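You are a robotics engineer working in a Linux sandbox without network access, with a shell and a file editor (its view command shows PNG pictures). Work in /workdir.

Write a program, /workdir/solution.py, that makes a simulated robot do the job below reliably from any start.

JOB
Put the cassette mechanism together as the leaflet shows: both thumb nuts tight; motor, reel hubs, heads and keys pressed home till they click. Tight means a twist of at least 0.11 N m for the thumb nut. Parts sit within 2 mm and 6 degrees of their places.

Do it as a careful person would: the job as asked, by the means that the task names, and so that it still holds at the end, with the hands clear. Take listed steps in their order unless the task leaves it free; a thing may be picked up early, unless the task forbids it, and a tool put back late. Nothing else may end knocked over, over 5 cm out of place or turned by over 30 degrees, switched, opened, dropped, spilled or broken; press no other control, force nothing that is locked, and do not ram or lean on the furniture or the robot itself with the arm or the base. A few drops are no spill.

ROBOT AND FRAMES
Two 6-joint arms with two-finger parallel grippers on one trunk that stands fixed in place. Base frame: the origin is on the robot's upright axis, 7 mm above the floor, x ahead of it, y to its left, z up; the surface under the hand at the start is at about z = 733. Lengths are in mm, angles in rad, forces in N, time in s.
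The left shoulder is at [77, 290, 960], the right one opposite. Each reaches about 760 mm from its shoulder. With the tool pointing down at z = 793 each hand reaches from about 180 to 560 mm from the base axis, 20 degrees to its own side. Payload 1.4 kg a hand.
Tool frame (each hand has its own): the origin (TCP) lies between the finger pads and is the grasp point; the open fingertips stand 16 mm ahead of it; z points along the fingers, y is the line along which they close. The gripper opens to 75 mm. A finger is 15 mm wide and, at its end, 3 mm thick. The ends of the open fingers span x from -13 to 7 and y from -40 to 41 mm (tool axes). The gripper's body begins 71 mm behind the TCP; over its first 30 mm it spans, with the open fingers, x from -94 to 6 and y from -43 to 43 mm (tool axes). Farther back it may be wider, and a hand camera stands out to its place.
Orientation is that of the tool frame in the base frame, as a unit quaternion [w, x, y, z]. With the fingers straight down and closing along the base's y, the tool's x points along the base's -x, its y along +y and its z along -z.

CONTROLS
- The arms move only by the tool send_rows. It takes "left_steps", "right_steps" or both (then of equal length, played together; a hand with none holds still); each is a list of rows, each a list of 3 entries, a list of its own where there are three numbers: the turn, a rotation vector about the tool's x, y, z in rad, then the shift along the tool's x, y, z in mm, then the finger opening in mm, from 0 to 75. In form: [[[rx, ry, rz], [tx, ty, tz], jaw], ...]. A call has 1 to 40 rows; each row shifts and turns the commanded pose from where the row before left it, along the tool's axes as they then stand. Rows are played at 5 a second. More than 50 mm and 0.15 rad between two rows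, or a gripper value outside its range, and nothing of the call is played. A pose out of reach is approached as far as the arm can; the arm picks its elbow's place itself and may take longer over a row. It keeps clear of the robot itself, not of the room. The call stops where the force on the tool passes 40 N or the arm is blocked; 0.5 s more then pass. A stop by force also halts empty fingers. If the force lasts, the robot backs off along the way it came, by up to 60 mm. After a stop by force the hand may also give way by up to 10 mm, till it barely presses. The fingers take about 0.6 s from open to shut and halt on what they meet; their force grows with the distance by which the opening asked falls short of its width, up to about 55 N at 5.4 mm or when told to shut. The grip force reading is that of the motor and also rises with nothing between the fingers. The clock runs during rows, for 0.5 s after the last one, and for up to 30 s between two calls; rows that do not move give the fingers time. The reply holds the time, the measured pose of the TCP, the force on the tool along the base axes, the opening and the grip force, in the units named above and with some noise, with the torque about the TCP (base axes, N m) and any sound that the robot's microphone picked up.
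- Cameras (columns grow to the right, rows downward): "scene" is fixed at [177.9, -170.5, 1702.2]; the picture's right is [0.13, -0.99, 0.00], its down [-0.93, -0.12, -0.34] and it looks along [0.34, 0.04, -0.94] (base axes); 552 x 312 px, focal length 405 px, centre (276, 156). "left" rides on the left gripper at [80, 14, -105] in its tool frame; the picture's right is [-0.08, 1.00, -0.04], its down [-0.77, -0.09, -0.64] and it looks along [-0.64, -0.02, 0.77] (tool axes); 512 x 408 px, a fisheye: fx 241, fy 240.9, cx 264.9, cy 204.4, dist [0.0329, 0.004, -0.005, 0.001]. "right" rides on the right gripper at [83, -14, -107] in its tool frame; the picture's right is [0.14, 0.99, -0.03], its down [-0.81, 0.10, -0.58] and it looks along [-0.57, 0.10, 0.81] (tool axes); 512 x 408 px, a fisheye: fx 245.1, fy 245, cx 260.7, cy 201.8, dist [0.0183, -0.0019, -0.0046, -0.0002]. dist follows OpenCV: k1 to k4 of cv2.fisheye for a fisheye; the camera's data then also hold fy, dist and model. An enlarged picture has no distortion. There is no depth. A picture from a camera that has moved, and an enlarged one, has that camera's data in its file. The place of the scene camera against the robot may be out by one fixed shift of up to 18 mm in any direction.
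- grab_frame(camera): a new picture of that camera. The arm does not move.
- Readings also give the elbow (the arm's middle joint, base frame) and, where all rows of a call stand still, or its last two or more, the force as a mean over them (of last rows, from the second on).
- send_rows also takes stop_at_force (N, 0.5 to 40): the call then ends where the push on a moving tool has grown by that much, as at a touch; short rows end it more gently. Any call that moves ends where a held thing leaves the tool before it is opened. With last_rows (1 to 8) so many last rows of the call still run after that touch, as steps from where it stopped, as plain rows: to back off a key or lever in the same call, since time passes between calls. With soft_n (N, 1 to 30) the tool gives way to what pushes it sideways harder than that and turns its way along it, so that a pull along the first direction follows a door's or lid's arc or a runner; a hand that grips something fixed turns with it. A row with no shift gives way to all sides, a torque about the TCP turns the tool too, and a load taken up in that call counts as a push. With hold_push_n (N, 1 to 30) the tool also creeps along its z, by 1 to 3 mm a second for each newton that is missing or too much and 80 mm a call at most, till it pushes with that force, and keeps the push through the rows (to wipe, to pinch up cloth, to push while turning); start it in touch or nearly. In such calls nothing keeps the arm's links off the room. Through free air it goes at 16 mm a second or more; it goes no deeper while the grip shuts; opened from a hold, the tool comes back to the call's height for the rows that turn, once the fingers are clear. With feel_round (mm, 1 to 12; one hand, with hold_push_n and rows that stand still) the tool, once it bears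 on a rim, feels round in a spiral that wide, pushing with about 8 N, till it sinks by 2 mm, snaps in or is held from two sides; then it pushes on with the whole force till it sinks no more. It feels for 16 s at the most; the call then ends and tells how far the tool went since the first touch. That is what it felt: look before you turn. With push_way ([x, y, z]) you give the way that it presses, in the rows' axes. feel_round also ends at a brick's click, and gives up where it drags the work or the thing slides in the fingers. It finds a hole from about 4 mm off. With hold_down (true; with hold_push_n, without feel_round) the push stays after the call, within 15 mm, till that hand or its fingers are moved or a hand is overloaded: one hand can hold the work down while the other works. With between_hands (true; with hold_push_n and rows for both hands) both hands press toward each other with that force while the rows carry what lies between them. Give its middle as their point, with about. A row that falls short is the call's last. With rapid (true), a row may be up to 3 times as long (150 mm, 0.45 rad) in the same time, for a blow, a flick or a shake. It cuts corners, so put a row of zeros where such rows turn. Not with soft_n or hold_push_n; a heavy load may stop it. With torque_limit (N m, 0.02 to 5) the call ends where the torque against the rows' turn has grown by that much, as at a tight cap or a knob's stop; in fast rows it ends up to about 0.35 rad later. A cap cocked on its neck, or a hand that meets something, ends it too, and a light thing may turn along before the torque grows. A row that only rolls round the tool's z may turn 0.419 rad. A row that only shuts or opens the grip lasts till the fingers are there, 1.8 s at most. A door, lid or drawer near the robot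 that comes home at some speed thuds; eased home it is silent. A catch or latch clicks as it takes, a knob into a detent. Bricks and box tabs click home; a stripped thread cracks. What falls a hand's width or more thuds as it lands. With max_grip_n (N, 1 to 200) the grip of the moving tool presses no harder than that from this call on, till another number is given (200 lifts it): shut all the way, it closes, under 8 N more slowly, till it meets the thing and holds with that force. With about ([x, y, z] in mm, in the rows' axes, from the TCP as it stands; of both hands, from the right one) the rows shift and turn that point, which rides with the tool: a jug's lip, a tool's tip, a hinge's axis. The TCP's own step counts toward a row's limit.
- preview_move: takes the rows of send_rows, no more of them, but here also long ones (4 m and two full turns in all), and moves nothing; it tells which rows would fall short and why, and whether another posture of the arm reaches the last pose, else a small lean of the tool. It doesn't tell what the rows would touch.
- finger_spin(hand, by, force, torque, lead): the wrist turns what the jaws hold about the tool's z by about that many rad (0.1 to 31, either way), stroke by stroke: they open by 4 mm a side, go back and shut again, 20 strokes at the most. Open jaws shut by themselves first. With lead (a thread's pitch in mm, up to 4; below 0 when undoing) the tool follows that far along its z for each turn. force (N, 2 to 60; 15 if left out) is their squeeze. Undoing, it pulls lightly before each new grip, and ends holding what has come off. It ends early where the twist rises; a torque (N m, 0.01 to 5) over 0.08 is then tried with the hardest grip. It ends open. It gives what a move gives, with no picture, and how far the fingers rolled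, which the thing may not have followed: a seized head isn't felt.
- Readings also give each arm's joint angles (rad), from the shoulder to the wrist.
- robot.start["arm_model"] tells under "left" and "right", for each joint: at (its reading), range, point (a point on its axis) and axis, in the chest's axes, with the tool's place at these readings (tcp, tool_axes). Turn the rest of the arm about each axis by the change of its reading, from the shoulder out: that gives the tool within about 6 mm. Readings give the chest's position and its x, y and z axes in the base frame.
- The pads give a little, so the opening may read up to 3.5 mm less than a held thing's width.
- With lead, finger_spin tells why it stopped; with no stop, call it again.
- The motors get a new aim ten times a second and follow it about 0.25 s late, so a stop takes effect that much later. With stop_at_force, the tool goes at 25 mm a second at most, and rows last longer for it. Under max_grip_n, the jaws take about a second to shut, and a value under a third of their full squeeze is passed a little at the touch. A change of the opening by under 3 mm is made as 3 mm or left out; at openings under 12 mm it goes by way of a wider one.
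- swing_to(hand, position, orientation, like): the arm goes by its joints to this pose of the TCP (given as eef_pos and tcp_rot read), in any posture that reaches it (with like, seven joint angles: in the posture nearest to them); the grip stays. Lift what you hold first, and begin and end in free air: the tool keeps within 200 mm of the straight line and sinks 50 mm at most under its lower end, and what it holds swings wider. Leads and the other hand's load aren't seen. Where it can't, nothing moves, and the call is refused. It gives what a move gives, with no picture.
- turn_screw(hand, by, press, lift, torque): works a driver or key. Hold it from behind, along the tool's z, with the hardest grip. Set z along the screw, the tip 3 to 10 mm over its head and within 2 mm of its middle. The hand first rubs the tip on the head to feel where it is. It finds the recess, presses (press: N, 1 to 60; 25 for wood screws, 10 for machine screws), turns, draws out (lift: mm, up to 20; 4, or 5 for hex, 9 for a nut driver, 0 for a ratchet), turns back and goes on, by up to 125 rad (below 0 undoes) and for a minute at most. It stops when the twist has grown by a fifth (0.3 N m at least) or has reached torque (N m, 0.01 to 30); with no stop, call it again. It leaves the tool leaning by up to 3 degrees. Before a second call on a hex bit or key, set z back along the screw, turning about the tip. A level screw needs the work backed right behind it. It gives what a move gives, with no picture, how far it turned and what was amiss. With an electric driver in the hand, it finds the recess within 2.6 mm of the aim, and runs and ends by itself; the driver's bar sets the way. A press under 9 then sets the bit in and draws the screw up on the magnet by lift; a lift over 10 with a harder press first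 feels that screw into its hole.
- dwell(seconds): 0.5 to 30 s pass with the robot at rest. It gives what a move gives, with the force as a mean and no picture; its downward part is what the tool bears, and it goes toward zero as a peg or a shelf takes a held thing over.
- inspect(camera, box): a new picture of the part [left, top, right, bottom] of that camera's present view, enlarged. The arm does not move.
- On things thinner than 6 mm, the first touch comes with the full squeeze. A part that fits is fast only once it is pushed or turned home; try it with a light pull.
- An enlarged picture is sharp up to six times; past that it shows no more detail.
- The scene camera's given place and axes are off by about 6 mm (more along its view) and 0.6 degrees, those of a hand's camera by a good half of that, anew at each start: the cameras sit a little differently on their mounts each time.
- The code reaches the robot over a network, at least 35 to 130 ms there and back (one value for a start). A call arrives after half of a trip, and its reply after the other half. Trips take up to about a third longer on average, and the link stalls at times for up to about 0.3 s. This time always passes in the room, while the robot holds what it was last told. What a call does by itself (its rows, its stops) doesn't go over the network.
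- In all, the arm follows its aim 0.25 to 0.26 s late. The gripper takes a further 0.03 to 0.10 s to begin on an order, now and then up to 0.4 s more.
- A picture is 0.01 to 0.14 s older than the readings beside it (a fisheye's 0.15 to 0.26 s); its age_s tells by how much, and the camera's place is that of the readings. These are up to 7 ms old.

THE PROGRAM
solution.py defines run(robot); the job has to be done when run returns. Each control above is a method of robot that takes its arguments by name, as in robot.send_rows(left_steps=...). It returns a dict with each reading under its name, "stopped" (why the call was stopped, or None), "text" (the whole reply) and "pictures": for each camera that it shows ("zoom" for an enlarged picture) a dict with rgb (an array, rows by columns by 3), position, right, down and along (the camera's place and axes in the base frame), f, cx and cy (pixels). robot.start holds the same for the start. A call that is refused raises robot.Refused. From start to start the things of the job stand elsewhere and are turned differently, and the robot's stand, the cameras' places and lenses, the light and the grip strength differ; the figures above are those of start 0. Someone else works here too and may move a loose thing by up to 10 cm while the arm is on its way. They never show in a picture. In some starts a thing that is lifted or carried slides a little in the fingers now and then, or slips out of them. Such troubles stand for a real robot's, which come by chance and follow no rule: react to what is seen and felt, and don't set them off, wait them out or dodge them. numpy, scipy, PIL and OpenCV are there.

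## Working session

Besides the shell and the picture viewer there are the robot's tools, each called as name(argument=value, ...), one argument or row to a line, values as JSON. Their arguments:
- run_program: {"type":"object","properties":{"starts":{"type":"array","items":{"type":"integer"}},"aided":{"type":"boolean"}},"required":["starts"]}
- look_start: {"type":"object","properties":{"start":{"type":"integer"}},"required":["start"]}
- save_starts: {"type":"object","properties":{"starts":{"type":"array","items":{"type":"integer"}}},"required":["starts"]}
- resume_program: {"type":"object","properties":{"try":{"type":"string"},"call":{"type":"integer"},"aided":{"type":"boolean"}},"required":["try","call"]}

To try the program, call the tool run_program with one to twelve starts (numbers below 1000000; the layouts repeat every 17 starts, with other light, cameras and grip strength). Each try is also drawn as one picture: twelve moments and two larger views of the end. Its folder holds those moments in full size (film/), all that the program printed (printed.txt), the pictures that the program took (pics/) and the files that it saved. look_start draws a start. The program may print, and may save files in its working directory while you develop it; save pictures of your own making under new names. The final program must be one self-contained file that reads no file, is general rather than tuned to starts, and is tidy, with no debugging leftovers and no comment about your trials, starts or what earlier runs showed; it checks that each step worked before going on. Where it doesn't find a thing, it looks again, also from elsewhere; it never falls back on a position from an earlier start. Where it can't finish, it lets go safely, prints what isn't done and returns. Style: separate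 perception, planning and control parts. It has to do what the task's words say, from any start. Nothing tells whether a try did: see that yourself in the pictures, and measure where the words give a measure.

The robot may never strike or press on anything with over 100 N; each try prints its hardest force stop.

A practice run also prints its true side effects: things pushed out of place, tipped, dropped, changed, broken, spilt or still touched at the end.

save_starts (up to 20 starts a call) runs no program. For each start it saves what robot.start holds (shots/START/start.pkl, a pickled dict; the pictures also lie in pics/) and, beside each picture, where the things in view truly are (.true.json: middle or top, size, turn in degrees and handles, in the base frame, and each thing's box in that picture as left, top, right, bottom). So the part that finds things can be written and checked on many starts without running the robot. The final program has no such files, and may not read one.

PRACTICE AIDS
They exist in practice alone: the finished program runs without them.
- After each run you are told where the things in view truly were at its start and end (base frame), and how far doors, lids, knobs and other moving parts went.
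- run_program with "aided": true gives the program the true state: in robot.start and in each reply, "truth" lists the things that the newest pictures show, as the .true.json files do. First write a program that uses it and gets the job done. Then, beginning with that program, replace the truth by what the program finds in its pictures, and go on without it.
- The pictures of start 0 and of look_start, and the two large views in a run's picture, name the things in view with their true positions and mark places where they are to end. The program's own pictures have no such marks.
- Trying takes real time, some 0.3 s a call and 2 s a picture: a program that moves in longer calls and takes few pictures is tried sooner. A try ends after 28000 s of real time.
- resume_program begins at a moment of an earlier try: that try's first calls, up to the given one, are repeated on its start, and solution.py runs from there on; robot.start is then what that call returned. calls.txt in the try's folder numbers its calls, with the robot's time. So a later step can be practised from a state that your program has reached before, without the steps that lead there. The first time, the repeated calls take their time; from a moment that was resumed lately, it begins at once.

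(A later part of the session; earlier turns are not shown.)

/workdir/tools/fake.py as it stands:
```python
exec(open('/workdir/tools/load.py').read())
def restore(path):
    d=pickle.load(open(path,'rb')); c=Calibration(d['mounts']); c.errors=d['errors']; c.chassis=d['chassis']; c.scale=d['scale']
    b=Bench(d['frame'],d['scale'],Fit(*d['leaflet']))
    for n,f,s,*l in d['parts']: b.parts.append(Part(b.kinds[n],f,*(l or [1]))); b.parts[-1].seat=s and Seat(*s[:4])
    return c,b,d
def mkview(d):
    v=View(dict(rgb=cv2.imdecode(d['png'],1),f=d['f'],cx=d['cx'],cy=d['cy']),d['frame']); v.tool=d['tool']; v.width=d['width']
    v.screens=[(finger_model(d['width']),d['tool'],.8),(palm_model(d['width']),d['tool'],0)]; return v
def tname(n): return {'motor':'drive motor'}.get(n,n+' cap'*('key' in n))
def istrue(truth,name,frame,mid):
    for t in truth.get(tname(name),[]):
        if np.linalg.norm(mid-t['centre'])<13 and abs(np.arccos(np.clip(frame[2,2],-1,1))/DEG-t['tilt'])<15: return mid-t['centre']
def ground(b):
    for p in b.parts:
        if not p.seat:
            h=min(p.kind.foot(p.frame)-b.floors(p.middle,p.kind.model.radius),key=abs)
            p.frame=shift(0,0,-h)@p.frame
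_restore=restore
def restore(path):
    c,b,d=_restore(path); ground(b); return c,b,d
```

```bash
cd /workdir && cat tools/refit.py && cat src/s55*.py
```

```text
exec(open('/workdir/tools/fake.py').read())
import os
np.set_printoptions(precision=1,suppress=True,linewidth=170)
def case(f):
    run=os.path.dirname(os.path.dirname(f)); n=os.path.basename(f)[:4]
    sts=sorted(glob.glob(run+'/st/*.pkl')); st=([s for s in sts if os.path.basename(s)[:4]<=n] or sts[:1])[-1]
    c,b,d=restore(st); k=pickle.load(open(f,'rb')); kind=b.kinds[k['kind']]
    part=min([p for p in b.parts if p.kind is kind],key=lambda p:np.linalg.norm(p.frame[:3,3]-k['guess'][:3,3])+500*bool(p.seat and 'held' in f),default=None)
    mid=apply(k['guess'],kind.model.middle); radius=kind.model.radius+9
    things=[(m,shift(0,0,-2.5*(m.radius>24))@T) for m,T in b.things(part,sure=True)]
    return mkview(k['view']).among(things,mid,radius),kind,k
def show(v,kind,r,txt):
    im=v.rgb[...,::-1].copy(); px=np.round(outline(v,kind.plain,r.frame)[1]).astype(int); im[px[:,1],px[:,0]]=(255,0,255)
    cv2.putText(im,txt,(3,14),0,.5,(0,255,255),1); return cv2.resize(im,(400,400))
def redo(f):
    v,kind,k=case(f)
    r=refind_held(v,kind,k['guess'],v.tool) if 'held' in f else refind_lying(v,kind,k['guess'])
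    return v,kind,k,r
if __name__=='__main__':
    ims=[]
    for f in sys.argv[1:]:
        t=time.time(); v,kind,k,r=redo(f)
        print(f[5:17],os.path.basename(f)[:4],kind.name,round(r.support,2),round(r.count),(r.frame-k['guess'])[:3,3],rotvec(r.frame@inv(k['guess']))/DEG,'vs old',(r.frame-k['got'])[:3,3],[len(s[0].solids) for s in v.screens[2:]],round(time.time()-t,1))
        ims.append(show(v,kind,r,f'{f[14:17]} {os.path.basename(f)[:4]} {r.support:.2f}'))
    while len(ims)%4: ims.append(0*ims[0])
    cv2.imwrite('/tmp/m.png',np.vstack([np.hstack(ims[k:k+4]) for k in range(0,len(ims),4)]))
# =====================================================================================
# PERCEPTION: finding the parts
# =====================================================================================


def fit_part(views, kind, frame, prior, anchor=None, off=1.2):
    """Fit a part from a frame that is about off mm wrong: first its plain shape, then its teeth."""
    anchor = frame if anchor is None else anchor
    reach = max(4, off * max(view.pixels_per_mm(frame[:3, 3]) for view in views))
    frame = fit(views, kind.plain, frame, prior, np.geomspace(reach, 3.5, 4), anchor, 350).frame
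    if kind.plain is not kind.model:
        phases = [turn(2 * np.pi * k / 4 / kind.repeats * EZ) for k in range(4)]
        frame = max((fit(views, kind.model, frame @ phase, prior, (reach / 2 + 1, 3), anchor @ phase, 350)
                     for phase in phases), key=lambda result: result.support).frame
    if kind.large:  # the plate's upper and lower edges are easily mistaken for each other
        frame = max((fit(views, kind.model, views[0].farther(frame, depth), prior, (4, 3, 2), anchor, 350)
                     for depth in (-3, -1.5, 0, 1.5, 3)), key=lambda result: result.support).frame
    if kind.round:
        anchor = anchor @ turn(step_between(anchor, frame)[2] * EZ)
    return fit(views, kind.model, frame, prior, (3, 2, 2), anchor)


def untwisted(kind, result, frame):
    """The fit of a round part, turned about its axis to head like an earlier frame."""
    if kind.round:
        result = result._replace(frame=pose(rot(swing(frame[:3, 2], result.frame[:3, 2])) @ frame[:3, :3], result.frame[:3, 3]))
    return result


def refind_lying(view, kind, frame):
    """Fit a part that should lie about as it was seen before. A poor fit is tried again with the part's tilt held,
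    and with what seems to hide it shifted along or left out, for it may be the arm that errs."""

    def seek(screens, tilt):
        twin = copy.copy(view)
        twin.screens = view.screens[:2] + screens
        edges = EdgeMap(twin, apply(frame, kind.model.middle), max(0.6, kind.model.radius / 50))
        guesses = edges.best(kind.plain, [shift(0, 0, rise) @ frame for rise in (0, -4, 4, -8)], 22, 2)
        prior = stiffness((tilt, tilt, 0.2), (6, 6, 3), frame)
        return max((fit_part([twin], kind, guess, prior, frame) for _, guess in guesses), key=lambda each: each.support)

    result = seek(view.screens[2:], 0.04)
    if result.support < 0.65:
        error = shift((result.frame - frame)[:3, 3])
        shifted = [(model, error @ place, margin) for model, place, margin in view.screens[2:]]
        result = max(result, seek(shifted, 1e-4), seek([], 1e-4), key=lambda each: each.support + 0.1 * (each is result))
    return untwisted(kind, result, frame)


def refind_held(view, kind, frame, tool):
    """Fit a part in the fingers. It is taken to have slid or turned far between the pads only if that fits much better.
    A fiddly part shows too little for slight turns to be seen, so it is taken to lie flush with the pads."""
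    closing, across, about = tool[:3, 1] @ frame[:3, :3], 0.05, 0.1
    square = closing * (1, 1, 0) if kind.round and abs(closing[2]) < 0.7 else closing * (np.abs(closing) == np.abs(closing).max())
    flush = frame @ turn(swing(square, closing) * (angle_between(square, closing) < 25 * DEG), kind.model.middle)
    if kind.fiddly and np.abs(closing).max() > 0.98:
        frame, across, about = flush, 1e-4, 0.002
    result = fit_part([view], kind, frame, stiffness((across, about, across), (2, 0.7, 2), inv(tool) @ frame))
    if result.support < 0.7:
        prior = stiffness((across, 0.1, across), (2, 0.7, 2), inv(tool) @ frame)
        edges = EdgeMap(view, apply(frame, kind.model.middle), max(0.6, kind.model.radius / 50), level=False)
        guesses = [view.farther(turn(degrees * DEG * tool[:3, 1], apply(tool, (0, 0, 12))) @ flush, depth)
                   for degrees in range(-24, 25, 6) for depth in (-5, 0, 5)]
        others = [fit_part([view], kind, guess, prior, frame) for _, guess in edges.best(kind.plain, guesses, 16, 3)]
        result = max([result] + others, key=lambda each: each.support + 0.12 * (each is result))
    return untwisted(kind, result, frame)


def aside(kind, off):
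    """How far the holes or pegs of a part, whose frame is so far off its place, are beside what they go with."""
    span = 55 if kind.large else 0 if kind.round else 4
    ends = np.array([span * EX, -span * EX])
    return np.linalg.norm((apply(off, ends) - ends)[:, :2], axis=1).max()


def standing(view, kind, frame, place, leeway):
    """How far a part seen in a frame stands proud of its place; None if it is aside by over the leeway, or askew."""
    off, sight = inv(place) @ frame, apply(inv(place), view.eye)
    if aside(kind, off) > leeway or angle_between(off[:3, 2], EZ) > 10 * DEG:
        return None
    return off[2, 3] - sight[2] * (off[:2, 3] @ sight[:2]) / (sight[:2] @ sight[:2] + 0.1 * sight[2] ** 2)


# What the parts' colours may look like: least and most of log(red / green), log(blue / green), log(brightness).
COLOURS = {"white": ((-0.2, -0.4, 4.5), (0.25, 0.2, 6)), "steel": ((-0.25, -0.5, 3.8), (0.25, 0.2, 6)),
           "black": ((-0.3, -0.6, 2), (0.3, 0.2, 4.6)), "yellow": ((-0.05, -4, 3.8), (0.5, -0.5, 6)),
           "brass": ((-0.1, -4, 3.3), (0.55, -0.3, 6)), "blue": ((-3, 0.1, 3), (0, 1.5, 6)),
           "red": ((0.45, -2, 3), (4, 0.4, 6)), "green": ((-3, -1.5, 3), (-0.25, 0, 6)),
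           "maroon": ((0.22, -1.5, 3), (1.3, 0.1, 5.1)), "can": ((-0.2, -3, 3.8), (1.3, 0.1, 6)),
           "orange": ((0.25, -4, 3.8), (1.4, -0.3, 6))}
LEEWAY = {"motor": 0.15, "reel hub": 0.1}  # for what mirrors, or has faint edges


def hues(pixels):
    red, green, blue = np.log(pixels + 10.0).T
    return np.stack([red - green, blue - green, (red + green + blue) / 3], -1)


def colour_misfit(view, kind, frame):
    """How far the colour seen where the part would be lies outside what it may be."""
    pixels = view.rgb[view.covered([(kind.plain, frame)]) > view.covered(view.screens[:1])][::3]
    if len(pixels) < 8:
        return 1.0
    if kind.colour == "steel":  # its darker faces mirror the board
        pixels = pixels[pixels[:, 0] >= np.median(pixels[:, 0])]
    seen = hues(np.median(pixels, 0))
    return np.linalg.norm(seen - np.clip(seen, *COLOURS[kind.colour]))


def colour_near(view, kind, spot):
    """Whether the kind's colour, or that of the large plate's label, shows at all around a spot."""
    around = np.stack(np.meshgrid(*[np.arange(-16, 17.0)] * 2), -1) * view.pixels_per_mm(spot) + view.project(spot)
    seen = hues(cv2.remap(view.rgb, around.astype(np.float32), None, cv2.INTER_LINEAR).reshape(-1, 3))
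    return (np.abs(seen - np.clip(seen, *COLOURS["orange" if kind.large else kind.colour])).max(1) < 0.05).sum() > 15


def fixture_mask(view, bench, width):
    """The edges of the board, the chassis and the parts on it in a view."""
    things = bench.things()[:2] + [(part.kind.plain, part.frame) for part in bench.parts if part.seat]
    return grown(view.dotted(np.vstack([outline(view, model, frame)[1] for model, frame in things])), width)


def unexplained_spots(view, bench):
    """Points where the picture shows something compact that isn't known for sure yet, the plainest first."""
    across, down, noise = view.slopes(0.9)
    xx, xy, yy = (across * across).sum(2), (across * down).sum(2), (down * down).sum(2)
    known = [(part.kind.plain, part.frame) for part in bench.parts if part.sure and not (part.seat and part.kind.broad)]
    known += [(Model(leaflet_solids()[:1], 99).scaled(bench.leaflet.scale), bench.leaflet.frame),
              (Model(bench.board.solids[2:], 99).scaled(bench.scale), bench.frame), *view.screens]
    ignored = view.covered(known) | fixture_mask(view, bench, 0) | (view.rgb.max(2) < 8)
    weight = (1 - grown(ignored, 4)) / (xx + yy + 60 * noise ** 2)
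    xx, xy, yy = (cv2.GaussianBlur(term * weight, (0, 0), 8) for term in (xx, xy, yy))
    roundness = (xx + yy) / 2 - np.hypot((xx - yy) / 2, xy)
    peaks = np.argwhere((roundness > 0.05) & (roundness == cv2.dilate(roundness, np.ones((21, 21), np.uint8))))
    peaks = peaks[np.argsort(-roundness[tuple(peaks.T)])]
    return view.on_level(peaks[:, ::-1], bench.board_top + 3)


def guesses_at(bench, kind, eye, spot, manner):
    """Frames in which a part may lie on the line of sight to a spot: the "usual" ways, the "other" ways
    that it can rest or lean on an edge, or "any" way."""
    usual = len(kind.stands) if "head" in kind.name else 1
    floors = bench.floors(spot, kind.model.radius + 8)
    slope = unit([bench.beyond_board(spot + axis) - bench.beyond_board(spot) for axis in np.eye(3)])
    lies = [(down, floor, 0) for down in (kind.rests[:usual] if manner == "usual" else kind.rests[usual:]) for floor in floors]
    if manner == "other" and len(floors) > 1:
        lies += [(down, floors[0], degrees) for down in kind.rests[:usual]
                 for degrees in np.array([13, 26, 39]) * min(1, 22 / kind.model.radius)]
    if manner == "any":
        angles = np.linspace(0, np.pi, 13) if kind.round else np.arccos(np.linspace(1, 0.85 if kind.large else -1, 70))
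        lies = [(rot(2.4 * k * EZ) @ rot(angle * EX) @ -EZ, floors[-1] + 16 * bench.on_chassis(spot), 0)
                for k, angle in enumerate(angles)]
    frames = []
    for down, floor, degrees in lies:
        lean, rest = turn(degrees * DEG * np.cross(EZ, slope)), kind.resting(down, 0, np.zeros(3))
        for yaw in [0] if kind.round and abs(down[2]) > 0.99 else np.arange(0, 360, 5 if kind.large else 15):
            frame = lean @ turn(yaw * DEG * EZ) @ rest
            middle = apply(frame, kind.model.middle)
            height = floor + middle[2] - kind.foot(frame)
            frames.append(shift(eye + (spot - eye) * (height - eye[2]) / (spot[2] - eye[2]) - middle) @ frame)
    return frames


def likeness(view, fixtures, kind, frame):
    """How well a part there accounts for a view (0..1): it is in sight, it has the right colour, its
    edges are in the picture, and the picture has no others there. Edges on the fixtures' mask count less."""
    chosen, pixels, normals, lengths = outline(view, kind.model, frame)
    grain = view.pixels_per_mm(frame[:3, 3])
    region = grown(view.covered([(kind.plain, frame)]), 2 + 3 * grain) > grown(view.covered(view.screens[:1]), 3)
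    if len(chosen) < 20 or not region.any():
        return 0.0
    in_sight = len(chosen) / len(kind.model.visible_edges(apply(inv(frame), view.eye)))
    offsets, belief = nearest_edges(view, pixels, normals, 2)
    lengths *= 1 - 0.7 * fixtures[tuple(pixels.round().astype(int).T[::-1])]
    found = lengths * belief * np.exp(-0.5 * (offsets / 1.2) ** 2) / lengths.sum()
    support = min(found.sum(), 4 * np.linalg.eigvalsh((normals.T * found) @ normals)[0])

    across, down = (slope[region] for slope in view.slopes(0.9)[:2])
    power = (across ** 2 + down ** 2).sum(1)
    strong = power > 0.04 * np.percentile(power, 98)
    distance, nearest = cKDTree(pixels).query(np.argwhere(region)[strong, ::-1], 3)
    square = ((across[strong, None] * normals[nearest, :1] + down[strong, None] * normals[nearest, 1:]) ** 2).sum(2)
    matched = np.clip((3.2 + 0.15 * grain - distance) / 1.5, 0, 1) * np.clip((square / power[strong, None] - 0.5) / 0.3, 0, 1)
    accounted = np.average(matched.max(1), weights=(power * (1 - 0.85 * fixtures[region]))[strong])
    return support * accounted * min(1, in_sight / 0.8) - colour_misfit(view, kind, frame) + LEEWAY.get(kind.name, 0)


def recognise(view, bench, spot, kinds, lost=None):
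    """The part of one of these kinds that the view most likely shows at a spot, or None.
    lost: a kind of which one may have tumbled there."""
    view = view.among(bench.things(sure=True), spot, 45)
    fixtures = fixture_mask(view, bench, 2 + 2 * view.pixels_per_mm(spot))
    kinds = [kind for kind in kinds if colour_near(view, kind, spot)]
    maps, best = {}, Part(None, None, 0.42)
    for manner, tilt, rise in (("usual", 0.03, 2), ("other", 0.15, 2), ("any", 0.3, 8)):
        guesses = []
        for kind in kinds if manner != "any" else [lost] * (lost in kinds):
            cell = 2.2 if kind.large else 1.0
            edges = maps[cell] = maps.get(cell) or EdgeMap(view, spot, cell)
            span = int((min(0.9 * kind.model.radius, 24) + 5) / cell)
            guesses += [(score - colour_misfit(view, kind, frame), kind, frame)
                        for score, frame in edges.best(kind.plain, guesses_at(bench, kind, view.eye, spot, manner), span, 2 + rise)]
        for _, kind, frame in sorted(guesses, key=lambda guess: -guess[0])[:5 + rise]:
            frame = fit_part([view], kind, frame, stiffness((tilt, tilt, 0.2), (6, 6, rise), frame), off=2.5 * cell).frame
            part = Part(kind, frame, likeness(view, fixtures, kind, frame) - 0.08 * (frame[2, 2] < -0.7) - 0.04 * (manner == "any"))
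            best = max(best, part, key=lambda part: part.likeness)
        if best.likeness > 0.7:
            break
    if best.kind:
        best.frame = view.farther(best.frame, bench.floating(best.kind, best.frame, view.eye))
    return best if best.kind else None
```

```bash
cd /workdir && cat src/s80*.py src/s85*.py
```

```text
# =====================================================================================
# CONTROL: moving about the bench and looking round
# =====================================================================================


def raised_posture(hand, place, yaw):
    side = SIDES[hand]
    return backward(hand, pose(rot(side * yaw * EZ) @ rot(-0.45 * EY) @ TOOL_DOWN, np.multiply(place, (1, side, 1))))


class Station:
    """The two arms with their cameras at the bench. One arm works at a time, while the other waits aside."""

    OVERVIEW = {hand: raised_posture(hand, (330, 330, 1040), -0.35) for hand in SIDES}
    ASIDE = {hand: raised_posture(hand, (290, 450, 1040), 0.3) for hand in SIDES}

    def __init__(self, robot):
        start = robot.start
        self.calibration = Calibration({hand: inv(read_tool(start, hand)) @ camera_frame(start["pictures"][hand])
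                                        for hand in SIDES})
        self.arms = {hand: Arm(robot, hand, self.calibration, self._hear) for hand in SIDES}
        self.cameras = {hand: Camera(robot, arm) for hand, arm in self.arms.items()}
        self.at_work = set(SIDES)
        self.bench = self.lookouts = None

    def _hear(self, sound, fingertips):
        """A part snaps as it goes home, and pops if it comes loose again: the nearest one that could."""
        loose = sound == "pop"
        parts = [part for part in (self.bench.parts if self.bench else [])
                 if part.kind.hold == "click" and part.fast == loose and np.linalg.norm(part.middle - fingertips) < 45]
        if parts:
            part = min(parts, key=lambda part: np.linalg.norm((part.middle - fingertips)[:2]))
            part.fast, part.home = not loose, False

    def room(self, without=None):
        return Room(self.bench, self.calibration, without)

    def travel(self, hand, goal, held=None):
        """Go to a posture by a clear route."""
        for other in self.at_work - {hand}:
            self.step_aside(other)
        self.at_work.add(hand)
        self._go(hand, goal, held)

    def step_aside(self, hand):
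        self._go(hand, self.ASIDE[hand])
        self.at_work.discard(hand)

    def _go(self, hand, goal, held=None):
        arm = self.arms[hand]
        load = apply(inv(arm.tool) @ held.frame, held.kind.plain.corners[::3]) if held else ()
        route = self.room(held).route(hand, arm.joints, goal, arm.opening, load)
        if route is None:
            raise Setback(f"the {hand} arm has no clear way")
        arm.go(route + [goal])

    def set_bench(self, behind=None, leaflet=None):
        """Take the bench to be where the calibration has it; an unseen leaflet is taken to stand close behind."""
        self.bench = Bench(self.calibration.chassis, self.calibration.scale, leaflet)
        if leaflet is None:
            self.bench.leaflet = Fit(leaflet_frame(self.bench, behind), 0, 0, 0, None, 1.55)
        room = self.room()
        self.lookouts = {hand: Lookouts(hand, room) for hand in SIDES}

    def get_bearings(self):
        """Find the board, and learn the errors of both arms by looking at the chassis from many sides."""
        for hand, arm in self.arms.items():
            arm.go([self.OVERVIEW[hand]])
        self.calibration.chassis = find_board([camera.whole() for camera in self.cameras.values()])
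        for hand, arm in self.arms.items():
            arm.go([self.ASIDE[hand]])
        self.at_work.clear()
        self.set_bench(behind=70)
        for hand in sorted(SIDES, key=lambda hand: np.linalg.norm(ARM_BASE[hand] - self.bench.frame[:3, 3])):
            self._calibrate(hand)

    def _calibrate(self, hand):
        arm, calibration = self.arms[hand], self.calibration
        visited, sightings, fingers = [], 0, 0
        while sightings < 9 or fingers < 2:
            if len(visited) > 18:
                raise Setback(f"the {hand} camera can't make out the chassis and its own fingers")
            middle, lookouts = apply(calibration.chassis, CHASSIS_MIDDLE), self.lookouts[hand]
            costs = lookouts.costs(middle, (330, 260, 180)[sightings % 3], (0.75, 0.6)[sightings % 2])
            if visited:
                costs -= 2.5 * np.linalg.norm(lookouts.joints[:, None] - visited, axis=2).min(1)
            visited.append(lookouts.joints[costs.argmin()])
            arm.opening = 75 - 20 * (fingers == 1)
            self.travel(hand, visited[-1])
            if fingers < 2:
                fingers += self._sight_fingers(hand)
            view = self.cameras[hand].view(middle, 135 if sightings else 190)
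            seen = find_chassis(view, self.bench.chassis.scaled(calibration.scale / self.bench.scale), calibration.chassis)
            if seen.support > 0.55 and seen.count > 120:
                calibration.add(hand, arm.posture, inv(view.frame) @ seen.frame)
                sightings += 1
                if sightings in (1, 3, 9):
                    calibration.solve()
                    self.set_bench(behind=115)

    def _sight_fingers(self, hand):
        arm = self.arms[hand]
        view = self.cameras[hand].view(apply(arm.tool, (0, 0, 0)), 25 + 0.6 * arm.width)
        seen = find_fingers(view, arm.tool, arm.width)
        if seen.support > 0.6:
            doubt = np.linalg.inv(seen.information) + np.linalg.inv(stiffness(0.002, 0.15))
            self.calibration.finger_fits.append(
                (hand, inv(view.frame) @ seen.frame, np.linalg.cholesky(np.linalg.inv(doubt)).T))
        return seen.support > 0.6

    def views_of(self, point, radius, distance, normal=EZ):
        """Views of a point of a surface from one lookout after another, each from a new side."""
        eyes = []
        while True:
            options = []
            for hand in SIDES:
                lookouts = self.lookouts[hand]
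                costs = lookouts.costs(point, distance, 0.65, normal) + 1.5 * (hand not in self.at_work)
                costs += 0.4 * np.abs(lookouts.joints - self.arms[hand].joints).max(1)
                for eye in eyes:
                    costs += 6 * np.exp(8 * (unit(lookouts.cameras[:, :3, 3] - point) @ unit(eye - point) - 1))
                options.append((costs.min(), hand, costs.argmin()))
            _, hand, best = min(options)
            self.arms[hand].opening = 75
            self.travel(hand, self.lookouts[hand].joints[best])
            view = self.cameras[hand].view(point, radius)
            eyes.append(view.eye)
            yield view

    def read_leaflet(self):
        """Find the leaflet, and read from it in which order the keys go."""
        views, guess = [], leaflet_frame(self.bench, 170)
        for view in itertools.islice(self.views_of(apply(guess, (0, 150, 0)), 330, 480, guess[:3, 2]), 8):
            views = views[-1:] + [view]
            leaflet = find_leaflet(views, self.bench)
            if leaflet.support > 0.55 and leaflet.count > 200:
                break
        else:
            raise Setback("the leaflet wasn't found")
        self.set_bench(leaflet=leaflet)
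        drawing = apply(leaflet.frame, leaflet.scale * Model(top_view_solids()).middle)
        orders = []
        for view in itertools.islice(self.views_of(drawing, 75, 280, leaflet.frame[:3, 2]), 8):
            order = read_key_order(view, leaflet)
            if order and order in orders:
                return order
            orders.append(order)
        raise Setback("the order of the keys couldn't be read from the leaflet")

    def missing(self, names):
        """Which of the parts named aren't known for sure."""
        return Counter(names) - Counter(part.kind.name for part in self.bench.parts if part.sure)

    def search(self, names, looks, near=None):
        """Look over the bench, first near a point, till all the parts named are known or the looks are spent."""
        bench = self.bench
        grid = np.stack(np.meshgrid(np.arange(-540, 541, 24), np.arange(-264, 313, 24), [BOARD_TOP]), -1).reshape(-1, 3)
        cells = apply(bench.frame, bench.scale * (grid + np.r_[BOARD_MIDDLE, 0]))
        on_leaflet = apply(inv(bench.leaflet.frame), cells)
        cells = cells[bench.on_table(cells) & (cells[:, 0] > np.where(np.abs(cells[:, 1]) < 440, 150, 70))
                      & ((np.abs(on_leaflet[:, 0]) > LEAFLET_SIZE[0] / 2) | (on_leaflet[:, 2] > 0))]
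        chance = np.exp(-np.maximum(bench.beyond_board(cells) - 50, 0) / 25)
        if near is not None:
            chance *= 0.02 + np.exp(-(np.linalg.norm(cells - near, axis=1) / 110) ** 2)
        covers, tried = {}, []
        for hand, lookouts in self.lookouts.items():
            distance, slope, off = lookouts.sight(cells)
            covers[hand] = ((distance < 350) & (off < 0.47)) * np.clip((slope - 0.5) / 0.25, 0, 1).astype(np.float32)
        for look in range(looks):
            if not self.missing(names):
                return
            gains = {hand: covers[hand] @ chance * (1 if hand in self.at_work else 0.6) for hand in SIDES}
            hand = max(gains, key=lambda hand: gains[hand].max())
            camera, lookouts, best = self.cameras[hand], self.lookouts[hand], gains[hand].argmax()
            self.arms[hand].opening = 75
            self.travel(hand, lookouts.joints[best])
            view = camera.view(apply(camera.frame, 100 * Lookouts.BEST_SIGHT), 62)
            spots = unexplained_spots(view, bench)
            likely = (bench.beyond_board(spots) < 70 + 8 * look) & bench.on_table(spots)
            if near is None and look < 10:
                likely &= ~bench.on_chassis(spots)
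            for spot in spots[likely & view.shows_well(spots)][:20]:
                if self.missing(names) and sum(np.linalg.norm(spot - other) < 12 for other in tried) < 2 + look // 5:
                    tried.append(spot)
                    self._identify(camera, view, spot, bench.kinds[names[0]] if len(set(names)) == 1 else None)
            chance *= 1 - 0.92 * covers[hand][best] * view.shows_well(cells)
            covers[hand][np.linalg.norm(lookouts.cameras[:, :3, 3] - view.eye, axis=1) < 70] *= 0.6

    def _identify(self, camera, view, spot, lost):
        """Look closely at a spot of a wide view, and note the part that lies there."""
        bench = self.bench
        there = [part for part in bench.parts if not part.seat and part.kind.plain.hides(
            apply(inv(part.frame), view.eye), apply(inv(part.frame), [2 * spot - view.eye]), 2)[0]]
        if any(part.sure for part in there):
            return
        bench.parts = [part for part in bench.parts if part not in there]
        for large in (True, False):
            found = recognise(view if large else camera.view(spot, 42), bench, spot,
                              [kind for kind in bench.kinds.values() if kind.large == large], lost)
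            others = [part for part in bench.parts if part.sure and part.kind.large <= large]
            if found and all(np.linalg.norm(found.middle - other.middle) > 10 for other in others):
                there.append(found)
                if found.likeness > 0.7:
                    break
        bench.parts += sorted(there, key=lambda part: part.likeness)[-1:]

    def look_again(self, part):
        """Look closely at where a part should lie, and note what lies there in its stead; that may be None."""
        bench, found = self.bench, []
        bench.parts.remove(part)
        kinds = [kind for kind in bench.kinds.values() if kind.large == part.kind.large]
        for view in itertools.islice(self.views_of(part.middle, part.kind.model.radius + 25, 200), 3):
            seen = recognise(view, bench, part.middle, kinds, part.kind)
            if seen:
                seen.likeness += 0.15 * any(seen.agrees_with(other) for other in found)
                found.append(seen)
                if seen.likeness > 0.62:
                    break
        best = max(found, key=lambda part: part.likeness, default=None)
        bench.parts += [best] if best else []
        return best

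    def check(self, part):
        """Look from a few sides how far a part stands proud of its place; if it isn't seen there, it counts as loose."""
        bench, radius = self.bench, part.kind.model.radius + 20
        self.refind_chassis()
        place = pose(part.frame[:3, :3], apply(bench.frame, part.seat.place))
        for view in itertools.islice(self.views_of(part.middle, radius, 200), 4):
            seen = refind_lying(view.among(bench.things(part, sure=True), part.middle, radius), part.kind, place)
            proud = standing(view, part.kind, seen.frame, place, 4)
            if seen.support > 0.5 and proud is not None:
                return proud
        part.seat, part.fast = None, False
        part.doubt()
        raise Setback(f"the {part.kind.name} isn't in its seat")

    def refind_chassis(self):
        """Look whether the board has slid."""
        bench = self.bench
        middle = apply(bench.frame, CHASSIS_MIDDLE)
        for view in itertools.islice(self.views_of(middle, 135, 260), 3):
            view.screens += [(part.kind.plain, part.frame, 1.0) for part in bench.parts if part.seat]
            seen = find_chassis(view, bench.chassis, bench.frame)
            if seen.support > 0.55 and seen.count > 100:
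                return bench.slide(seen.frame, 1)

    def withdraw(self):
        """Take both hands clear of the work."""
        for hand in sorted(self.at_work):
            with contextlib.suppress(Setback):
                self.step_aside(hand)


# =====================================================================================
# CONTROL: handling a part
# =====================================================================================


class Handling:
    """One hand's work on one part: taking it, and setting it down, putting it in its seat or making it fast."""

    # Where to aim after taps that missed a seat: toward the camera and across, in parts of the seat's slack.
    AIMS = 0.8 * np.array([(0, 0), (0, 0), (-1, 0), (1, 0), (-2, 0), (2, 0), (0, 1), (0, -1), (0, 0)])
    GENTLE_PRESS, FULL_PRESS = 18, 26  # N
    NUT_TORQUE = 0.19  # N m; well over the twist that is asked for, as the reading is coarse

    def __init__(self, station, part, carry):
        self.station, self.bench, self.part, self.carry = station, station.bench, part, carry
        self.arm, self.camera = station.arms[carry.hand], station.cameras[carry.hand]
        self.grasp, self.taken_at, self.goal = carry.grasp, None, None
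        self.chassis = self.bench.frame  # as this hand's camera last saw it

    # ---- looking

    def _close_view(self):
        part, radius = self.part, self.part.kind.model.radius + 9
        things = [(model, shift(0, 0, -2.5 * (model.radius > 24)) @ frame)  # what it may lie on mustn't hide it
                  for model, frame in self.bench.things(part, sure=True)]
        return self.camera.view(part.middle, radius).among(things, part.middle, radius)

    def _see_lying(self, within=np.inf):
        view = self._close_view()
< truncated lines 283-293 >
...self.grasp)
        view = self._close_view()
        seen = refind_held(view, part.kind, part.frame, tool)
        if seen.support < 0.45:
            raise Unseen(f"the {part.kind.name} can't be made out in the fingers")
        part.frame, self.grasp = seen.frame, inv(seen.frame) @ tool
        return view

    def _see_seat(self, close, place):
        """Where the part of a close view is, in the frame of its place on the chassis."""
        part = self.part
        views = [close, self.camera.view(apply(self.camera.frame, 100 * Lookouts.BEST_SIGHT) + 0.4 * (part.middle - close.eye), 100)]
        fitted = [(other.kind.plain, self.chassis @ inv(self.bench.frame) @ other.frame, 1.0)
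                  for other in self.bench.parts if other.seat and other is not part]
        for view in views:
            view.screens = view.screens[:2] + fitted + [(part.kind.plain, part.frame, 1.0)]
        seen = refind_chassis(*views, self.bench.chassis, self.chassis)
        if seen.support < 0.45:
            raise Unseen("the chassis can't be made out")
        self.chassis = seen.frame
        return inv(self.chassis @ place) @ part.frame

    def _see_in_touch(self, place):
        """Where the held part is, in the frame of its place, while a load bends the arm off its readings."""
        off, unloaded = shift(EZ) @ self._reckon(place), self.chassis
        with contextlib.suppress(Unseen):
            off = self._see_seat(self._see_held(), place)
        self.chassis = unloaded
        return off

    def _reckon(self, place):
        """Where the held part is, in the frame of its place, going by the arm's readings."""
        return inv(self.chassis @ place) @ self.arm.tool @ inv(self.grasp)

    # ---- taking and letting go

    def _come_down(self, tool, held=None):
        arm, self.goal = self.arm, tool
        self.station.travel(arm.hand, arm.joints_for(arm.above(tool, 18)), held)
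        arm.descend(tool, 15, 0.8, 10)

    def _headroom(self):
        """How far over the grasp the fingers are clear of the part."""
        part = self.part
        return apply(part.frame, part.kind.plain.corners)[:, 2].max() + 10 - fingertip_height(part.frame @ self.grasp, self.carry.opening)

    def _miss(self):
        """How far the tool is off the grasp, along its axes."""
        return step_between(self.part.frame @ self.grasp, self.arm.tool)[3:]

    def hover(self):
        """Go over the part and look at it; tell how far it lies beside where the plan has it."""
        planned = self.part.frame
        self.arm.set_fingers(self.carry.opening)
        self._come_down(self.arm.above(planned @ self.grasp, self._headroom()))
        self._see_lying()
        return np.linalg.norm(((self.part.frame - planned) @ self.grasp)[:2, 3])

    def straddle(self):
        """Bring the open fingers down round the part, leaning them a little more if that keeps it in reach."""
        arm, part, blocked = self.arm, self.part, 0
        leant = np.array([self.grasp @ turn(degrees * DEG * EY, 14 * EZ) for degrees in (0, 1, -1, 2, -2, 3, -3)])
        for attempt in range(8):
            self.grasp = leant[np.argmax(joint_room(arm.joints_for(part.frame @ leant)) > 0)]
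            tool, leeway = part.frame @ self.grasp, np.array([1, 1.8, 1]) * (1 + 0.15 * attempt)
            blocked += not arm.descend(tool, self._headroom())
            if blocked == 3:
                break
            if attempt % 2 or np.linalg.norm(self._miss() / leeway) < 1.5:
                self._see_lying(within=8)
                if np.linalg.norm(self._miss() / leeway) < 1:
                    return
        if part.seat or not self._could_pinch():
            raise Setback(f"the fingers didn't get round the {part.kind.name}")

    def _could_pinch(self):
        """Whether the fingers, though short of the grasp, are seen to be far enough round the part."""
        self._see_lying(within=8)
        cost, one, other = np.ravel(Pinches(self.part.kind).rate((inv(self.part.frame) @ self.arm.tool)[None]))
        return cost < 0.7 * Pinches.POOR and 2 * max(one, -other) < self.arm.width + 0.5

    def grip(self):
        arm = self.arm
        self.taken_at = arm.tool
        if self.carry.grounded:
            arm.sink(3)
            arm.set_fingers(self.carry.width + 1.5)  # a finger that slides off an edge gets deeper
        arm.set_fingers(0)
        self.grasp = inv(self.part.frame) @ arm.tool @ shift(-self._miss() * EY)

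    def lift(self):
        self.arm.rise(self._headroom())
        self._see_held()

    def set_down(self, tool):
        """Lower the part to the surface under a frame of the tool, and let it go there."""
        arm, part = self.arm, self.part
        floor = self.station.room(part).under(part.kind, tool @ inv(self.grasp))

        def height(tool):
            return min(part.kind.foot(tool @ inv(self.grasp)), fingertip_height(tool, arm.width)) - floor

        self._come_down(shift(0, 0, 6 - height(tool)) @ tool, part)
        arm.sink(height(arm.tool) + 4)
        self.let_go()

    def set_aside(self):
        """Set the part down on the bare board, the same way up as it lay; if there is no room, where it lay."""
        part = self.part
        part.frame = self.arm.tool @ inv(self.grasp)
        tool = plan_setting_aside(self.station.room(part), self.arm.hand, part.kind, self.taken_at @ inv(self.grasp),
                                  self.grasp, self.carry.width)
        self.set_down(self.taken_at if tool is None else tool)

    def let_go(self):
        """Open the fingers and rise; a part that isn't in its seat is taken to come to rest on what lies below."""
        arm, part = self.arm, self.part
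        arm.relax()
        part.frame = arm.tool @ inv(self.grasp)
        if part.seat:
            place = self._nearest_place()
            part.frame = self.chassis @ shift(0, 0, max(self._reckon(place)[2, 3], 0)) @ place
        else:
            down = max(part.kind.rests, key=lambda down: -part.frame[2, :3] @ down)
            frame = turn(swing(part.frame[:3, :3] @ down, -EZ), part.middle) @ part.frame
            part.frame = shift(0, 0, self.station.room(part).under(part.kind, frame) - part.kind.foot(frame)) @ frame
            part.doubt()
        opening = max(self.carry.width, arm.width + 2) + TIGHT_GAP
        rims = [2 * grip.flange for grip in part.kind.grips if 0 < 2 * grip.flange < opening + 6]  # a fingertip may catch on these
        arm.set_fingers(max([opening] + [rim + TIGHT_GAP for rim in rims]))
        try:
            arm.rise(30)
        except Halted:  # the call ends early if a finger has brushed the part
            arm.rise(20)

    def break_off(self, on_the_spot):
        """Get the hand free after a setback; a loose part that it holds is set aside, or down on the spot."""
        arm = self.arm
        if arm.opening:
            arm.rise(30)
        elif self.part.seat or arm.width < 1.5:
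            self.let_go()
        elif on_the_spot:
            self.set_down(arm.tool)
        else:
            arm.relax()
            arm.rise(30)
            self.set_aside()

    # ---- seating

    def _best_place(self, seat):
        """The part's frame on the chassis, turned the way that suits the hand."""
        places = shift(seat.place) @ self.part.kind.twins
        room = self.station.room(self.part)
        costs = np.min([room.pose_costs(self.arm.hand, shift(0, 0, proud) @ self.bench.frame @ places @ self.grasp,
                                        self.carry.width) + 2 * proud for proud in range(5)], 0)
        if not np.isfinite(costs.min()):
            raise Setback(f"the {self.part.kind.name} can't be fitted as it is held")
        return places[costs.argmin()]

    def _nearest_place(self):
        """The part's frame on the chassis, turned most nearly as the part is."""
        part = self.part
        return min(shift(part.seat.place) @ part.kind.twins, key=lambda twin: np.abs(self.chassis @ twin - part.frame)[:3, :3].max())

    def insert(self, seat):
        """Put the held part in its seat, press it home if it clicks, and let it go."""
        part, height = self.part, None
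        try:
            height = self._enter(seat, self._best_place(seat))
        finally:
            part.seat = seat if part.fast or height is not None else None
        if part.kind.hold != "click":
            self.arm.rise(-2 * self.arm.TRAIL - height - 2 * (part.kind.hold == "loose"))
        self.let_go()

    def _enter(self, seat, place):
        """Tap the part on its seat till it slips in; tell how far it then has to go."""
        arm, taps, blocked = self.arm, 0, 0
        self._come_down(self.chassis @ shift(0, 0, seat.depth + 7) @ place @ self.grasp, self.part)
        self._see_seat(self._see_held(), place)
        sight = rot(heading(apply(inv(self.chassis), self.camera.frame[:3, 3]) - seat.place) * EZ)
        for attempt in range(36):
            aimed = shift(sight[:, :2] @ self.AIMS[taps] * seat.slack) @ place
            tool = self.chassis @ shift(0, 0, seat.depth + 1.2) @ aimed @ self.grasp
            if not arm.descend(tool, 10):
                blocked += 1
                if blocked == 4:
                    break
                arm.rise(12)
                self._see_seat(self._see_held(), place)
                continue
            leeway, off = seat.slack * (0.55 + 0.02 * attempt), self._reckon(aimed)
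            if aside(self.part.kind, off) > leeway and not (taps and off[2, 3] < seat.depth - 2):
                continue
            if taps or seat.slack < 1.3:
                off = self._see_seat(self._see_held(), aimed)
                if taps and off[2, 3] < seat.depth - 2:  # it has caught in the seat after all, and lifts the chassis
                    arm.sink(seat.depth - off[2, 3] + 2)
                    return self._see_seat(self._see_held(), place)[2, 3]
                if aside(self.part.kind, off) > 1.2 * leeway:
                    continue
            height = self._tap(seat, place)
            if height is not None:
                return height
            taps += 1
            if taps == len(self.AIMS):
                break
        raise Setback(f"the {self.part.kind.name} didn't find its seat")

    def _tap(self, seat, place):
        """Bear down on the seat; tell how far the part has yet to go, or None if it didn't slip in.
        A leaning tool is lowered only just to the touch, or it would skid."""
        arm, kind = self.arm, self.part.kind
        beyond = np.interp(angle_between(arm.tool[:3, 2], -EZ) / DEG, (20, 45), (5.8, 1.2))
        arm.sink(max(self._reckon(place)[2, 3] - seat.depth, 0) + beyond)
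        if self._reckon(place)[2, 3] > seat.depth - 4:
            self.wiggle(2 if kind.large else 5, 0.2)
        if kind.hold == "click":
            return self._press_in(seat, place)
        off = self._see_in_touch(place)
        height, beside = off[2, 3], aside(kind, off)
        return height if beside < 4.5 and height < seat.depth - np.interp(beside, (1, 2.5), (1.7, 3.5)) else None

    def _press_in(self, seat, place):
        """Press a part that bears on its seat till it clicks: gently while it may be on the rim, fully once it has
        entered, or has stayed in the seat's mouth under the gentle press."""
        part, force = self.part, 0
        while not part.fast:
            off = self._see_in_touch(place)
            height, beside = off[2, 3], aside(part.kind, off)
            if force == self.FULL_PRESS:
                return height if beside < 4.5 and height < 0.55 * seat.depth else None
            if (beside < 4.5 and height < seat.depth - 1.5) or (force and beside < 1.8 and height < seat.depth - 0.5):
                force = self.FULL_PRESS
            elif beside < 2.8 and not force:
                force = self.GENTLE_PRESS
                self.wiggle(10, 0.3)
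            else:
                return None
            self.press(force)
        return 0.0

    def wiggle(self, force, slant):
        """Press down and a little to all sides in turn, so that the part slides down its lead-in."""
        arm = self.arm
        point, rest = (arm.tool @ inv(self.grasp))[:3, 3], arm.joints
        round_about = [(slant * np.cos(angle), slant * np.sin(angle), -1) for angle in np.arange(6) * np.pi / 3]
        arm.go([rest + arm.pushing(point, force * np.array(way)) for way in [-0.7 * EZ, -EZ, *round_about, -EZ, -0.4 * EZ]])

    def press(self, most):
        """Press the held part down, harder and harder, till it clicks or the most force (N) is reached."""
        arm, force = self.arm, 2
        point, rest = (arm.tool @ inv(self.grasp))[:3, 3], arm.joints
        while not self.part.fast and force < most and np.linalg.norm(arm.force) < 33:
            force += 4
            arm.follow([rest + arm.pushing(point, share * force * -EZ) for share in (0.9, 1)])
        arm.follow([rest + arm.pushing(point, force / 2 * -EZ), arm.joints])

    def tighten(self, stroke):
        """Turn the straddled nut stroke by stroke, till it has stood against the torque twice running."""
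        arm, part = self.arm, self.part
        axis, start, stands = part.frame[:3, 3], part.frame @ self.grasp, 0
        lowest = start[2, 3] - np.clip((apply(inv(self.chassis), axis) - part.seat.place)[2] - 1, 0, 4)

        def arc(first, last, pace, push=0.0):
            angles = np.linspace(first, last, 2 + int(abs(last - first) / pace))[1:]
            return arm.joints_for(np.array([shift(0, 0, -push) @ turn(-angle * EZ, axis) @ start for angle in angles]))

        for count in range(int(10 * 2 * np.pi / stroke)):
            arm.set_fingers(0)
            postures = arc(0, min(stroke, 1), 0.07) if stands else arc(0, stroke, 0.14, arm.TRAIL + 2 if count < 3 else 1.5)
            stands = stands + 1 if arm.turn_against(postures, self.NUT_TORQUE) else 0
            turned = -rotvec(arm.tool @ inv(start))[2]
            arm.relax()
            arm.set_fingers(self.carry.opening)
            part.fast = stands == 2
            if part.fast:
                break
            start[2, 3] = max(start[2, 3] - NUT_PITCH * turned / (2 * np.pi), lowest)
            arm.go(arc(turned, 0, 0.14))
            arm.trim(start, 0.3)
            for _ in range(4):
                if np.linalg.norm(step_between(start, arm.tool)[3:] / (2, 3, 2)) < 1:
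                    break
                arm.descend(start, 5)
        arm.rise(30)

    def check(self):
        """Look how far the part, now let go, stands proud of its place; None if it isn't seen in its seat."""
        part, place, proud = self.part, self._nearest_place(), None
        with contextlib.suppress(Setback):
            view = self._see_lying()
            self._see_seat(view, place)
            self.bench.slide(self.chassis, 0.3)
            proud = standing(view, part.kind, part.frame, self.chassis @ place, 3)
        part.frame = self.bench.frame @ place
        return proud
```

```bash
cd /workdir && cat src/s90*.py src/s70*.py
```

```text
# =====================================================================================
# THE JOB
# =====================================================================================

TROUBLES = (Setback, ValueError, IndexError, cv2.error)  # the others come of pictures that show too little for a fit


class Step:
    """The work of getting a part into one seat and making it fast there."""

    def __init__(self, station, seat):
        self.station, self.bench, self.seat = station, station.bench, seat
        self.handling, self.fetched = None, False
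        self.searches = self.replans = self.fastenings = self.mishaps = 0

    @property
    def seated(self):
        return next((part for part in self.bench.parts if part.seat is self.seat), None)

    def complete(self):
        """Work on till the part is seen to be home, trying again after setbacks."""
        for _ in range(24):
            try:
                if not self.seated:
                    part = self._locate()
                    self._carry(part, self._plan(part))
                elif self._is_home(self.seated):
                    self.seated.home = True
                    return
                else:
                    self._fasten(self.seated)
            except TROUBLES as setback:
                self._recover(setback)
        raise Setback(f"the {self.seat.kind} couldn't be fitted")

    def fetch_early(self, part):
        """Bring a part to the bare board ahead of its turn, as long as it can be taken well."""
        for _ in range(3):
            try:
                part = part if part.sure else self.station.look_again(part)
                carry = part and plan_fetch(self.station.room(part), part, Pinches.FAIR)
                if carry:
                    self._carry(part, carry)
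                if self.fetched or not carry:
                    return
            except TROUBLES as setback:
                self._recover(setback)

    def _locate(self):
        """A loose part for the seat that is known for sure."""
        station, name, near = self.station, self.seat.kind, None
        for _ in range(8):
            known = [part for part in self.bench.parts if part.kind.name == name]
            part = max((part for part in known if not part.seat), key=lambda part: part.likeness, default=None)
            if part is None:
                self.searches += 1
                station.search([name] * (len(known) + 1), 20 * (self.searches < 6), near)
            elif part.likeness > 0.7:
                return part
            else:
                near, part = part.middle, station.look_again(part)
                if part and part.kind.name == name and part.sure:
                    return part
        raise Setback(f"no {name} was found")

    def _plan(self, part):
        carry = plan_carry(self.station.room(part), part, self.seat, may_fetch=not self.fetched)
        if carry is None:
            part.doubt()
            raise Setback(f"the {part.kind.name} can't be reached")
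        return carry

    def _carry(self, part, carry):
        """Take a loose part to its seat, or to a stop on its way."""
        handling = self.handling = Handling(self.station, part, carry)
        if handling.hover() > 5 + 4 * self.replans:  # it has been moved, or the arm errs that much out there
            part.doubt()
            self.replans += 1
        else:
            self.replans = 0
            handling.straddle()
            handling.grip()
            handling.lift()
            if carry.release is None:
                return handling.insert(self.seat)
            handling.set_down(carry.release)
            self.fetched = True
        self.handling = None

    def _fasten(self, part):
        """Take hold of the part in its seat, and turn it tight or press it home."""
        hold = part.kind.hold
        carry, stroke = plan_turning(self.station.room(part), part.kind, part.frame) if hold == "thread" else (self._plan(part), 0)
        if carry is None:
            raise Setback(f"the {part.kind.name} can't be turned")
        handling = self.handling = Handling(self.station, part, carry)
        handling.hover()
        handling.straddle()
        if hold == "thread":
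            handling.tighten(stroke)
        else:
            handling.grip()
            handling.wiggle(6, 0.2)
            handling.press(34 if hold == "click" else 10)
            handling.let_go()
            if hold == "click" and not part.fast:
                self.bench.mishaps.append((carry.hand, handling.goal, 2))
        self.fastenings += 1

    def _is_home(self, part):
        """Whether the part has clicked, or else is seen to be all the way down and is tight where it should."""
        hold, handling, self.handling = part.kind.hold, self.handling, None
        proud = handling and handling.check()
        if hold == "click" and part.fast:
            return True
        if proud is None:
            proud = self.station.check(part)
        if hold == "click":  # its click may have gone unheard
            return self.fastenings > 3 and proud < 0.25 * self.fastenings
        if hold == "thread":
            return part.fast and proud < 2.5 + self.fastenings
        return proud < 1.6 + 0.2 * self.fastenings

    def _recover(self, setback):
        """Get the hand free after a setback; after a few, look whether the board has slid."""
        print(f"{self.seat.kind}: {setback}; trying again")
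        handling, self.handling = self.handling, None
        if handling:
            self.mishaps += 1
            self.bench.mishaps.append((handling.arm.hand, handling.goal, 8 if isinstance(setback, Halted) else 2))
            for attempt in range(5):
                with contextlib.suppress(*TROUBLES):
                    handling.break_off(on_the_spot=attempt > 2)
                    if self.mishaps % 3 == 0:
                        self.station.refind_chassis()
                    break
            if not handling.part.seat:
                handling.part.doubt()


def run(robot):
    station, left = Station(robot), None
    try:
        station.get_bearings()
        left = places = seats(station.read_leaflet(), station.bench.scale)
        station.search([seat.kind for seat in places], 16)
        for part in list(station.bench.parts):
            if part.sure and will_be_hemmed_in(station.bench, station.calibration, part, places):
                Step(station, next(seat for seat in places if seat.kind == part.kind.name)).fetch_early(part)
        for count in itertools.count():
            Step(station, left[0]).complete()
            print(f"{left[0].kind}: fitted")
            left = [seat for seat in places if not any(part.home and part.seat is seat for part in station.bench.parts)]
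            if not left:
                break
            if count > 2 * len(places):
                raise Setback("parts keep coming loose")
    except (*TROUBLES, robot.Refused) as trouble:
        print(f"Stopped: {trouble}. Not done: {', '.join(seat.kind for seat in left) if left else 'all parts'}.")
    station.withdraw()
# =====================================================================================
# CONTROL: one arm
# =====================================================================================


class Setback(Exception):
    """A step didn't go as planned; it may be tried again."""


class Halted(Setback):
    """The robot ended a move early."""


class Unseen(Setback):
    """Something couldn't be made out in a picture."""


def read_tool(reply, hand):
    w, x, y, z = reply[f"{hand}_tcp_rot"]
    return pose(Rotation.from_quat([x, y, z, w]).as_matrix(), reply[f"{hand}_eef_pos"])


class Arm:
    """Drives an arm by its joints. They stick, slip and give, so moves are trimmed by how the last ones
    ended, and pushes go through their springs."""

    LAG = DEG * np.array([0.13, 0.42, 0.25, 0.15, 0.27, 0.23])  # how far friction keeps a joint behind
    TRAIL = 3.5  # and the tool, as it goes up or down
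    STIFFNESS = np.array([80, 80, 80, 10, 10, 10.0])  # N m a radian

    def __init__(self, robot, hand, calibration, hear):
        self.robot, self.hand, self.calibration, self.hear = robot, hand, calibration, hear
        self.opening, self.play = 75.0, np.zeros(6)
        self._read(robot.start)
        self.command = self.joints

    def _read(self, reply):
        self.read_tool = read_tool(reply, self.hand)
        self.joints = backward(self.hand, self.read_tool)
        self.width = reply[f"{self.hand}_gripper_width"]
        self.force = np.array(reply[f"{self.hand}_contact_force"])

    @property
    def posture(self):
        return Posture(self.joints, self.play)

    @property
    def tool(self):
        return self.calibration.tool(self.hand, self.posture)

    @property
    def aim(self):
        """Where the command would have the tool."""
        return self.calibration.tool(self.hand, Posture(self.command, 0.0))

    def joints_for(self, tool):
        return self.calibration.motor_joints(self.hand, tool)

    def _rows(self, target):
        """Rows that take the command to these joints."""
        for count in itertools.count(1):
            frames = forward(self.hand, np.linspace(self.command, target, count + 1))
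            steps = np.array([step_between(a, b) for a, b in zip(frames, frames[1:])])
            if np.linalg.norm(steps[:, :3], axis=1).max() < 0.145 and np.linalg.norm(steps[:, 3:], axis=1).max() < 45:
                self.play = np.clip(self.play + (target - self.command) / (self.LAG + 0.1 * DEG), -1, 1)
                self.command = target
                return [[step[:3].tolist(), step[3:].tolist(), float(self.opening)] for step in steps]

    def follow(self, postures, **options):
        """Command these joints one after the other."""
        rows = [row for posture in postures for row in self._rows(posture)]
        for k in range(0, len(rows), 40):
            reply = self.robot.send_rows(**{f"{self.hand}_steps": rows[k:k + 40]}, **options)
            self._read(reply)
            for sound in ("snap", "click", "pop"):
                if sound in reply["text"]:
                    self.hear(sound, apply(self.tool, (0, 0, 12)))
            if reply["stopped"] or "out of reach" in reply["text"]:
                self.command = self.joints
                raise Halted(f"the {self.hand} arm was stopped: {reply['stopped'] or 'out of reach'}")

    def go(self, postures):
        """Follow the postures and come to rest."""
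        self.follow([*postures, postures[-1]])

    def turn_against(self, postures, torque):
        """Follow the postures till the twist on the tool has grown by that much (N m); tell whether it has."""
        try:
            self.follow([*postures, postures[-1]], torque_limit=torque)
        except Halted as stop:
            if "torque grew" not in str(stop):
                raise
            return True
        return False

    def line(self, start, end, pace=3.0):
        """Commands that lead straight from one tool frame to another."""
        step = step_between(start, end)
        shares = np.linspace(0, 1, 2 + int(np.linalg.norm(step[3:]) / pace))[1:]
        return self.joints_for(np.array([nudge(start, share * step) for share in shares]))

    def above(self, tool, height):
        """The frame at a height over another, and as far out from under the robot's plate as it has to be."""
        tops = np.array([shift(out, 0, height) @ tool for out in range(0, 60, 2)])
        return tops[np.argmax(plate_room(self.hand, self.joints_for(tops), self.width) > 3)]

    def descend(self, tool, height, share=0.5, most=2.5):
        """Go up to a height over a frame, come straight down to it and trim; tell whether the tool got down.
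        On the way the first joint comes from one side, which takes up its play."""
        top = self.above(tool, height + self.TRAIL)
        down = self.line(top, shift(0, 0, -self.TRAIL) @ tool)
        down[:3, 0] += DEG * np.array([0.55, 0.35, 0.15])
        self.go([*self.line(self.aim, top, 20), self.joints_for(top), *down])
        self.trim(tool, share, most)
        return self.tool[2, 3] < tool[2, 3] + 4

    def trim(self, tool, share, most=2.5):
        """Take a share of how far the tool is off a frame to be an error of all commands.
        What goes beyond the most (mm) is put down to a touch."""
        limit = most * np.repeat((0.005, 1), 3)
        reached = nudge(tool, np.clip(step_between(tool, self.tool), -limit, limit))
        self.command = self.command + share * (self.joints_for(reached) - self.joints_for(tool))

    def sink(self, depth):
        self.go(self.line(self.aim, shift(0, 0, -depth) @ self.aim))

    def rise(self, height):
        top = self.above(self.tool, height)
        for _ in range(4):
            self.go(self.line(self.aim, shift(0, 0, self.TRAIL) @ top, 6))
            if self.tool[2, 3] > top[2, 3] - 8:
                break
            self.trim(top, 0.8, 20)

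    def relax(self):
        """Stop pressing on whatever the tool touches."""
        self.go([(self.command + self.joints) / 2, self.joints])

    def pushing(self, point, force):
        """The change of command that presses on a point with a force (N)."""
        to_read = self.read_tool @ inv(self.tool)
        torques = to_read[:3, :3] @ force / 1000 @ jacobian(self.hand, self.joints, apply(to_read, point))[3:]
        return torques * (1 / self.STIFFNESS + self.calibration.errors[self.hand][1]) + self.LAG * np.tanh(
            torques / (self.STIFFNESS * self.LAG))

    def set_fingers(self, opening):
        self.opening = min(opening, 75.0)
        self.follow([self.command] * 2)
```

```bash
cd /workdir && python3 tools/refit.py runs/048_start189/dump/1176_refind_lying.pkl
```

```text
048_start189 1176 record key 0.5 103 [14.6 -3.1 -3.7] [-1.8 -5.5 -1.2] vs old [12.3 -2.9 -3. ] [1, 1, 2] 0.7
```

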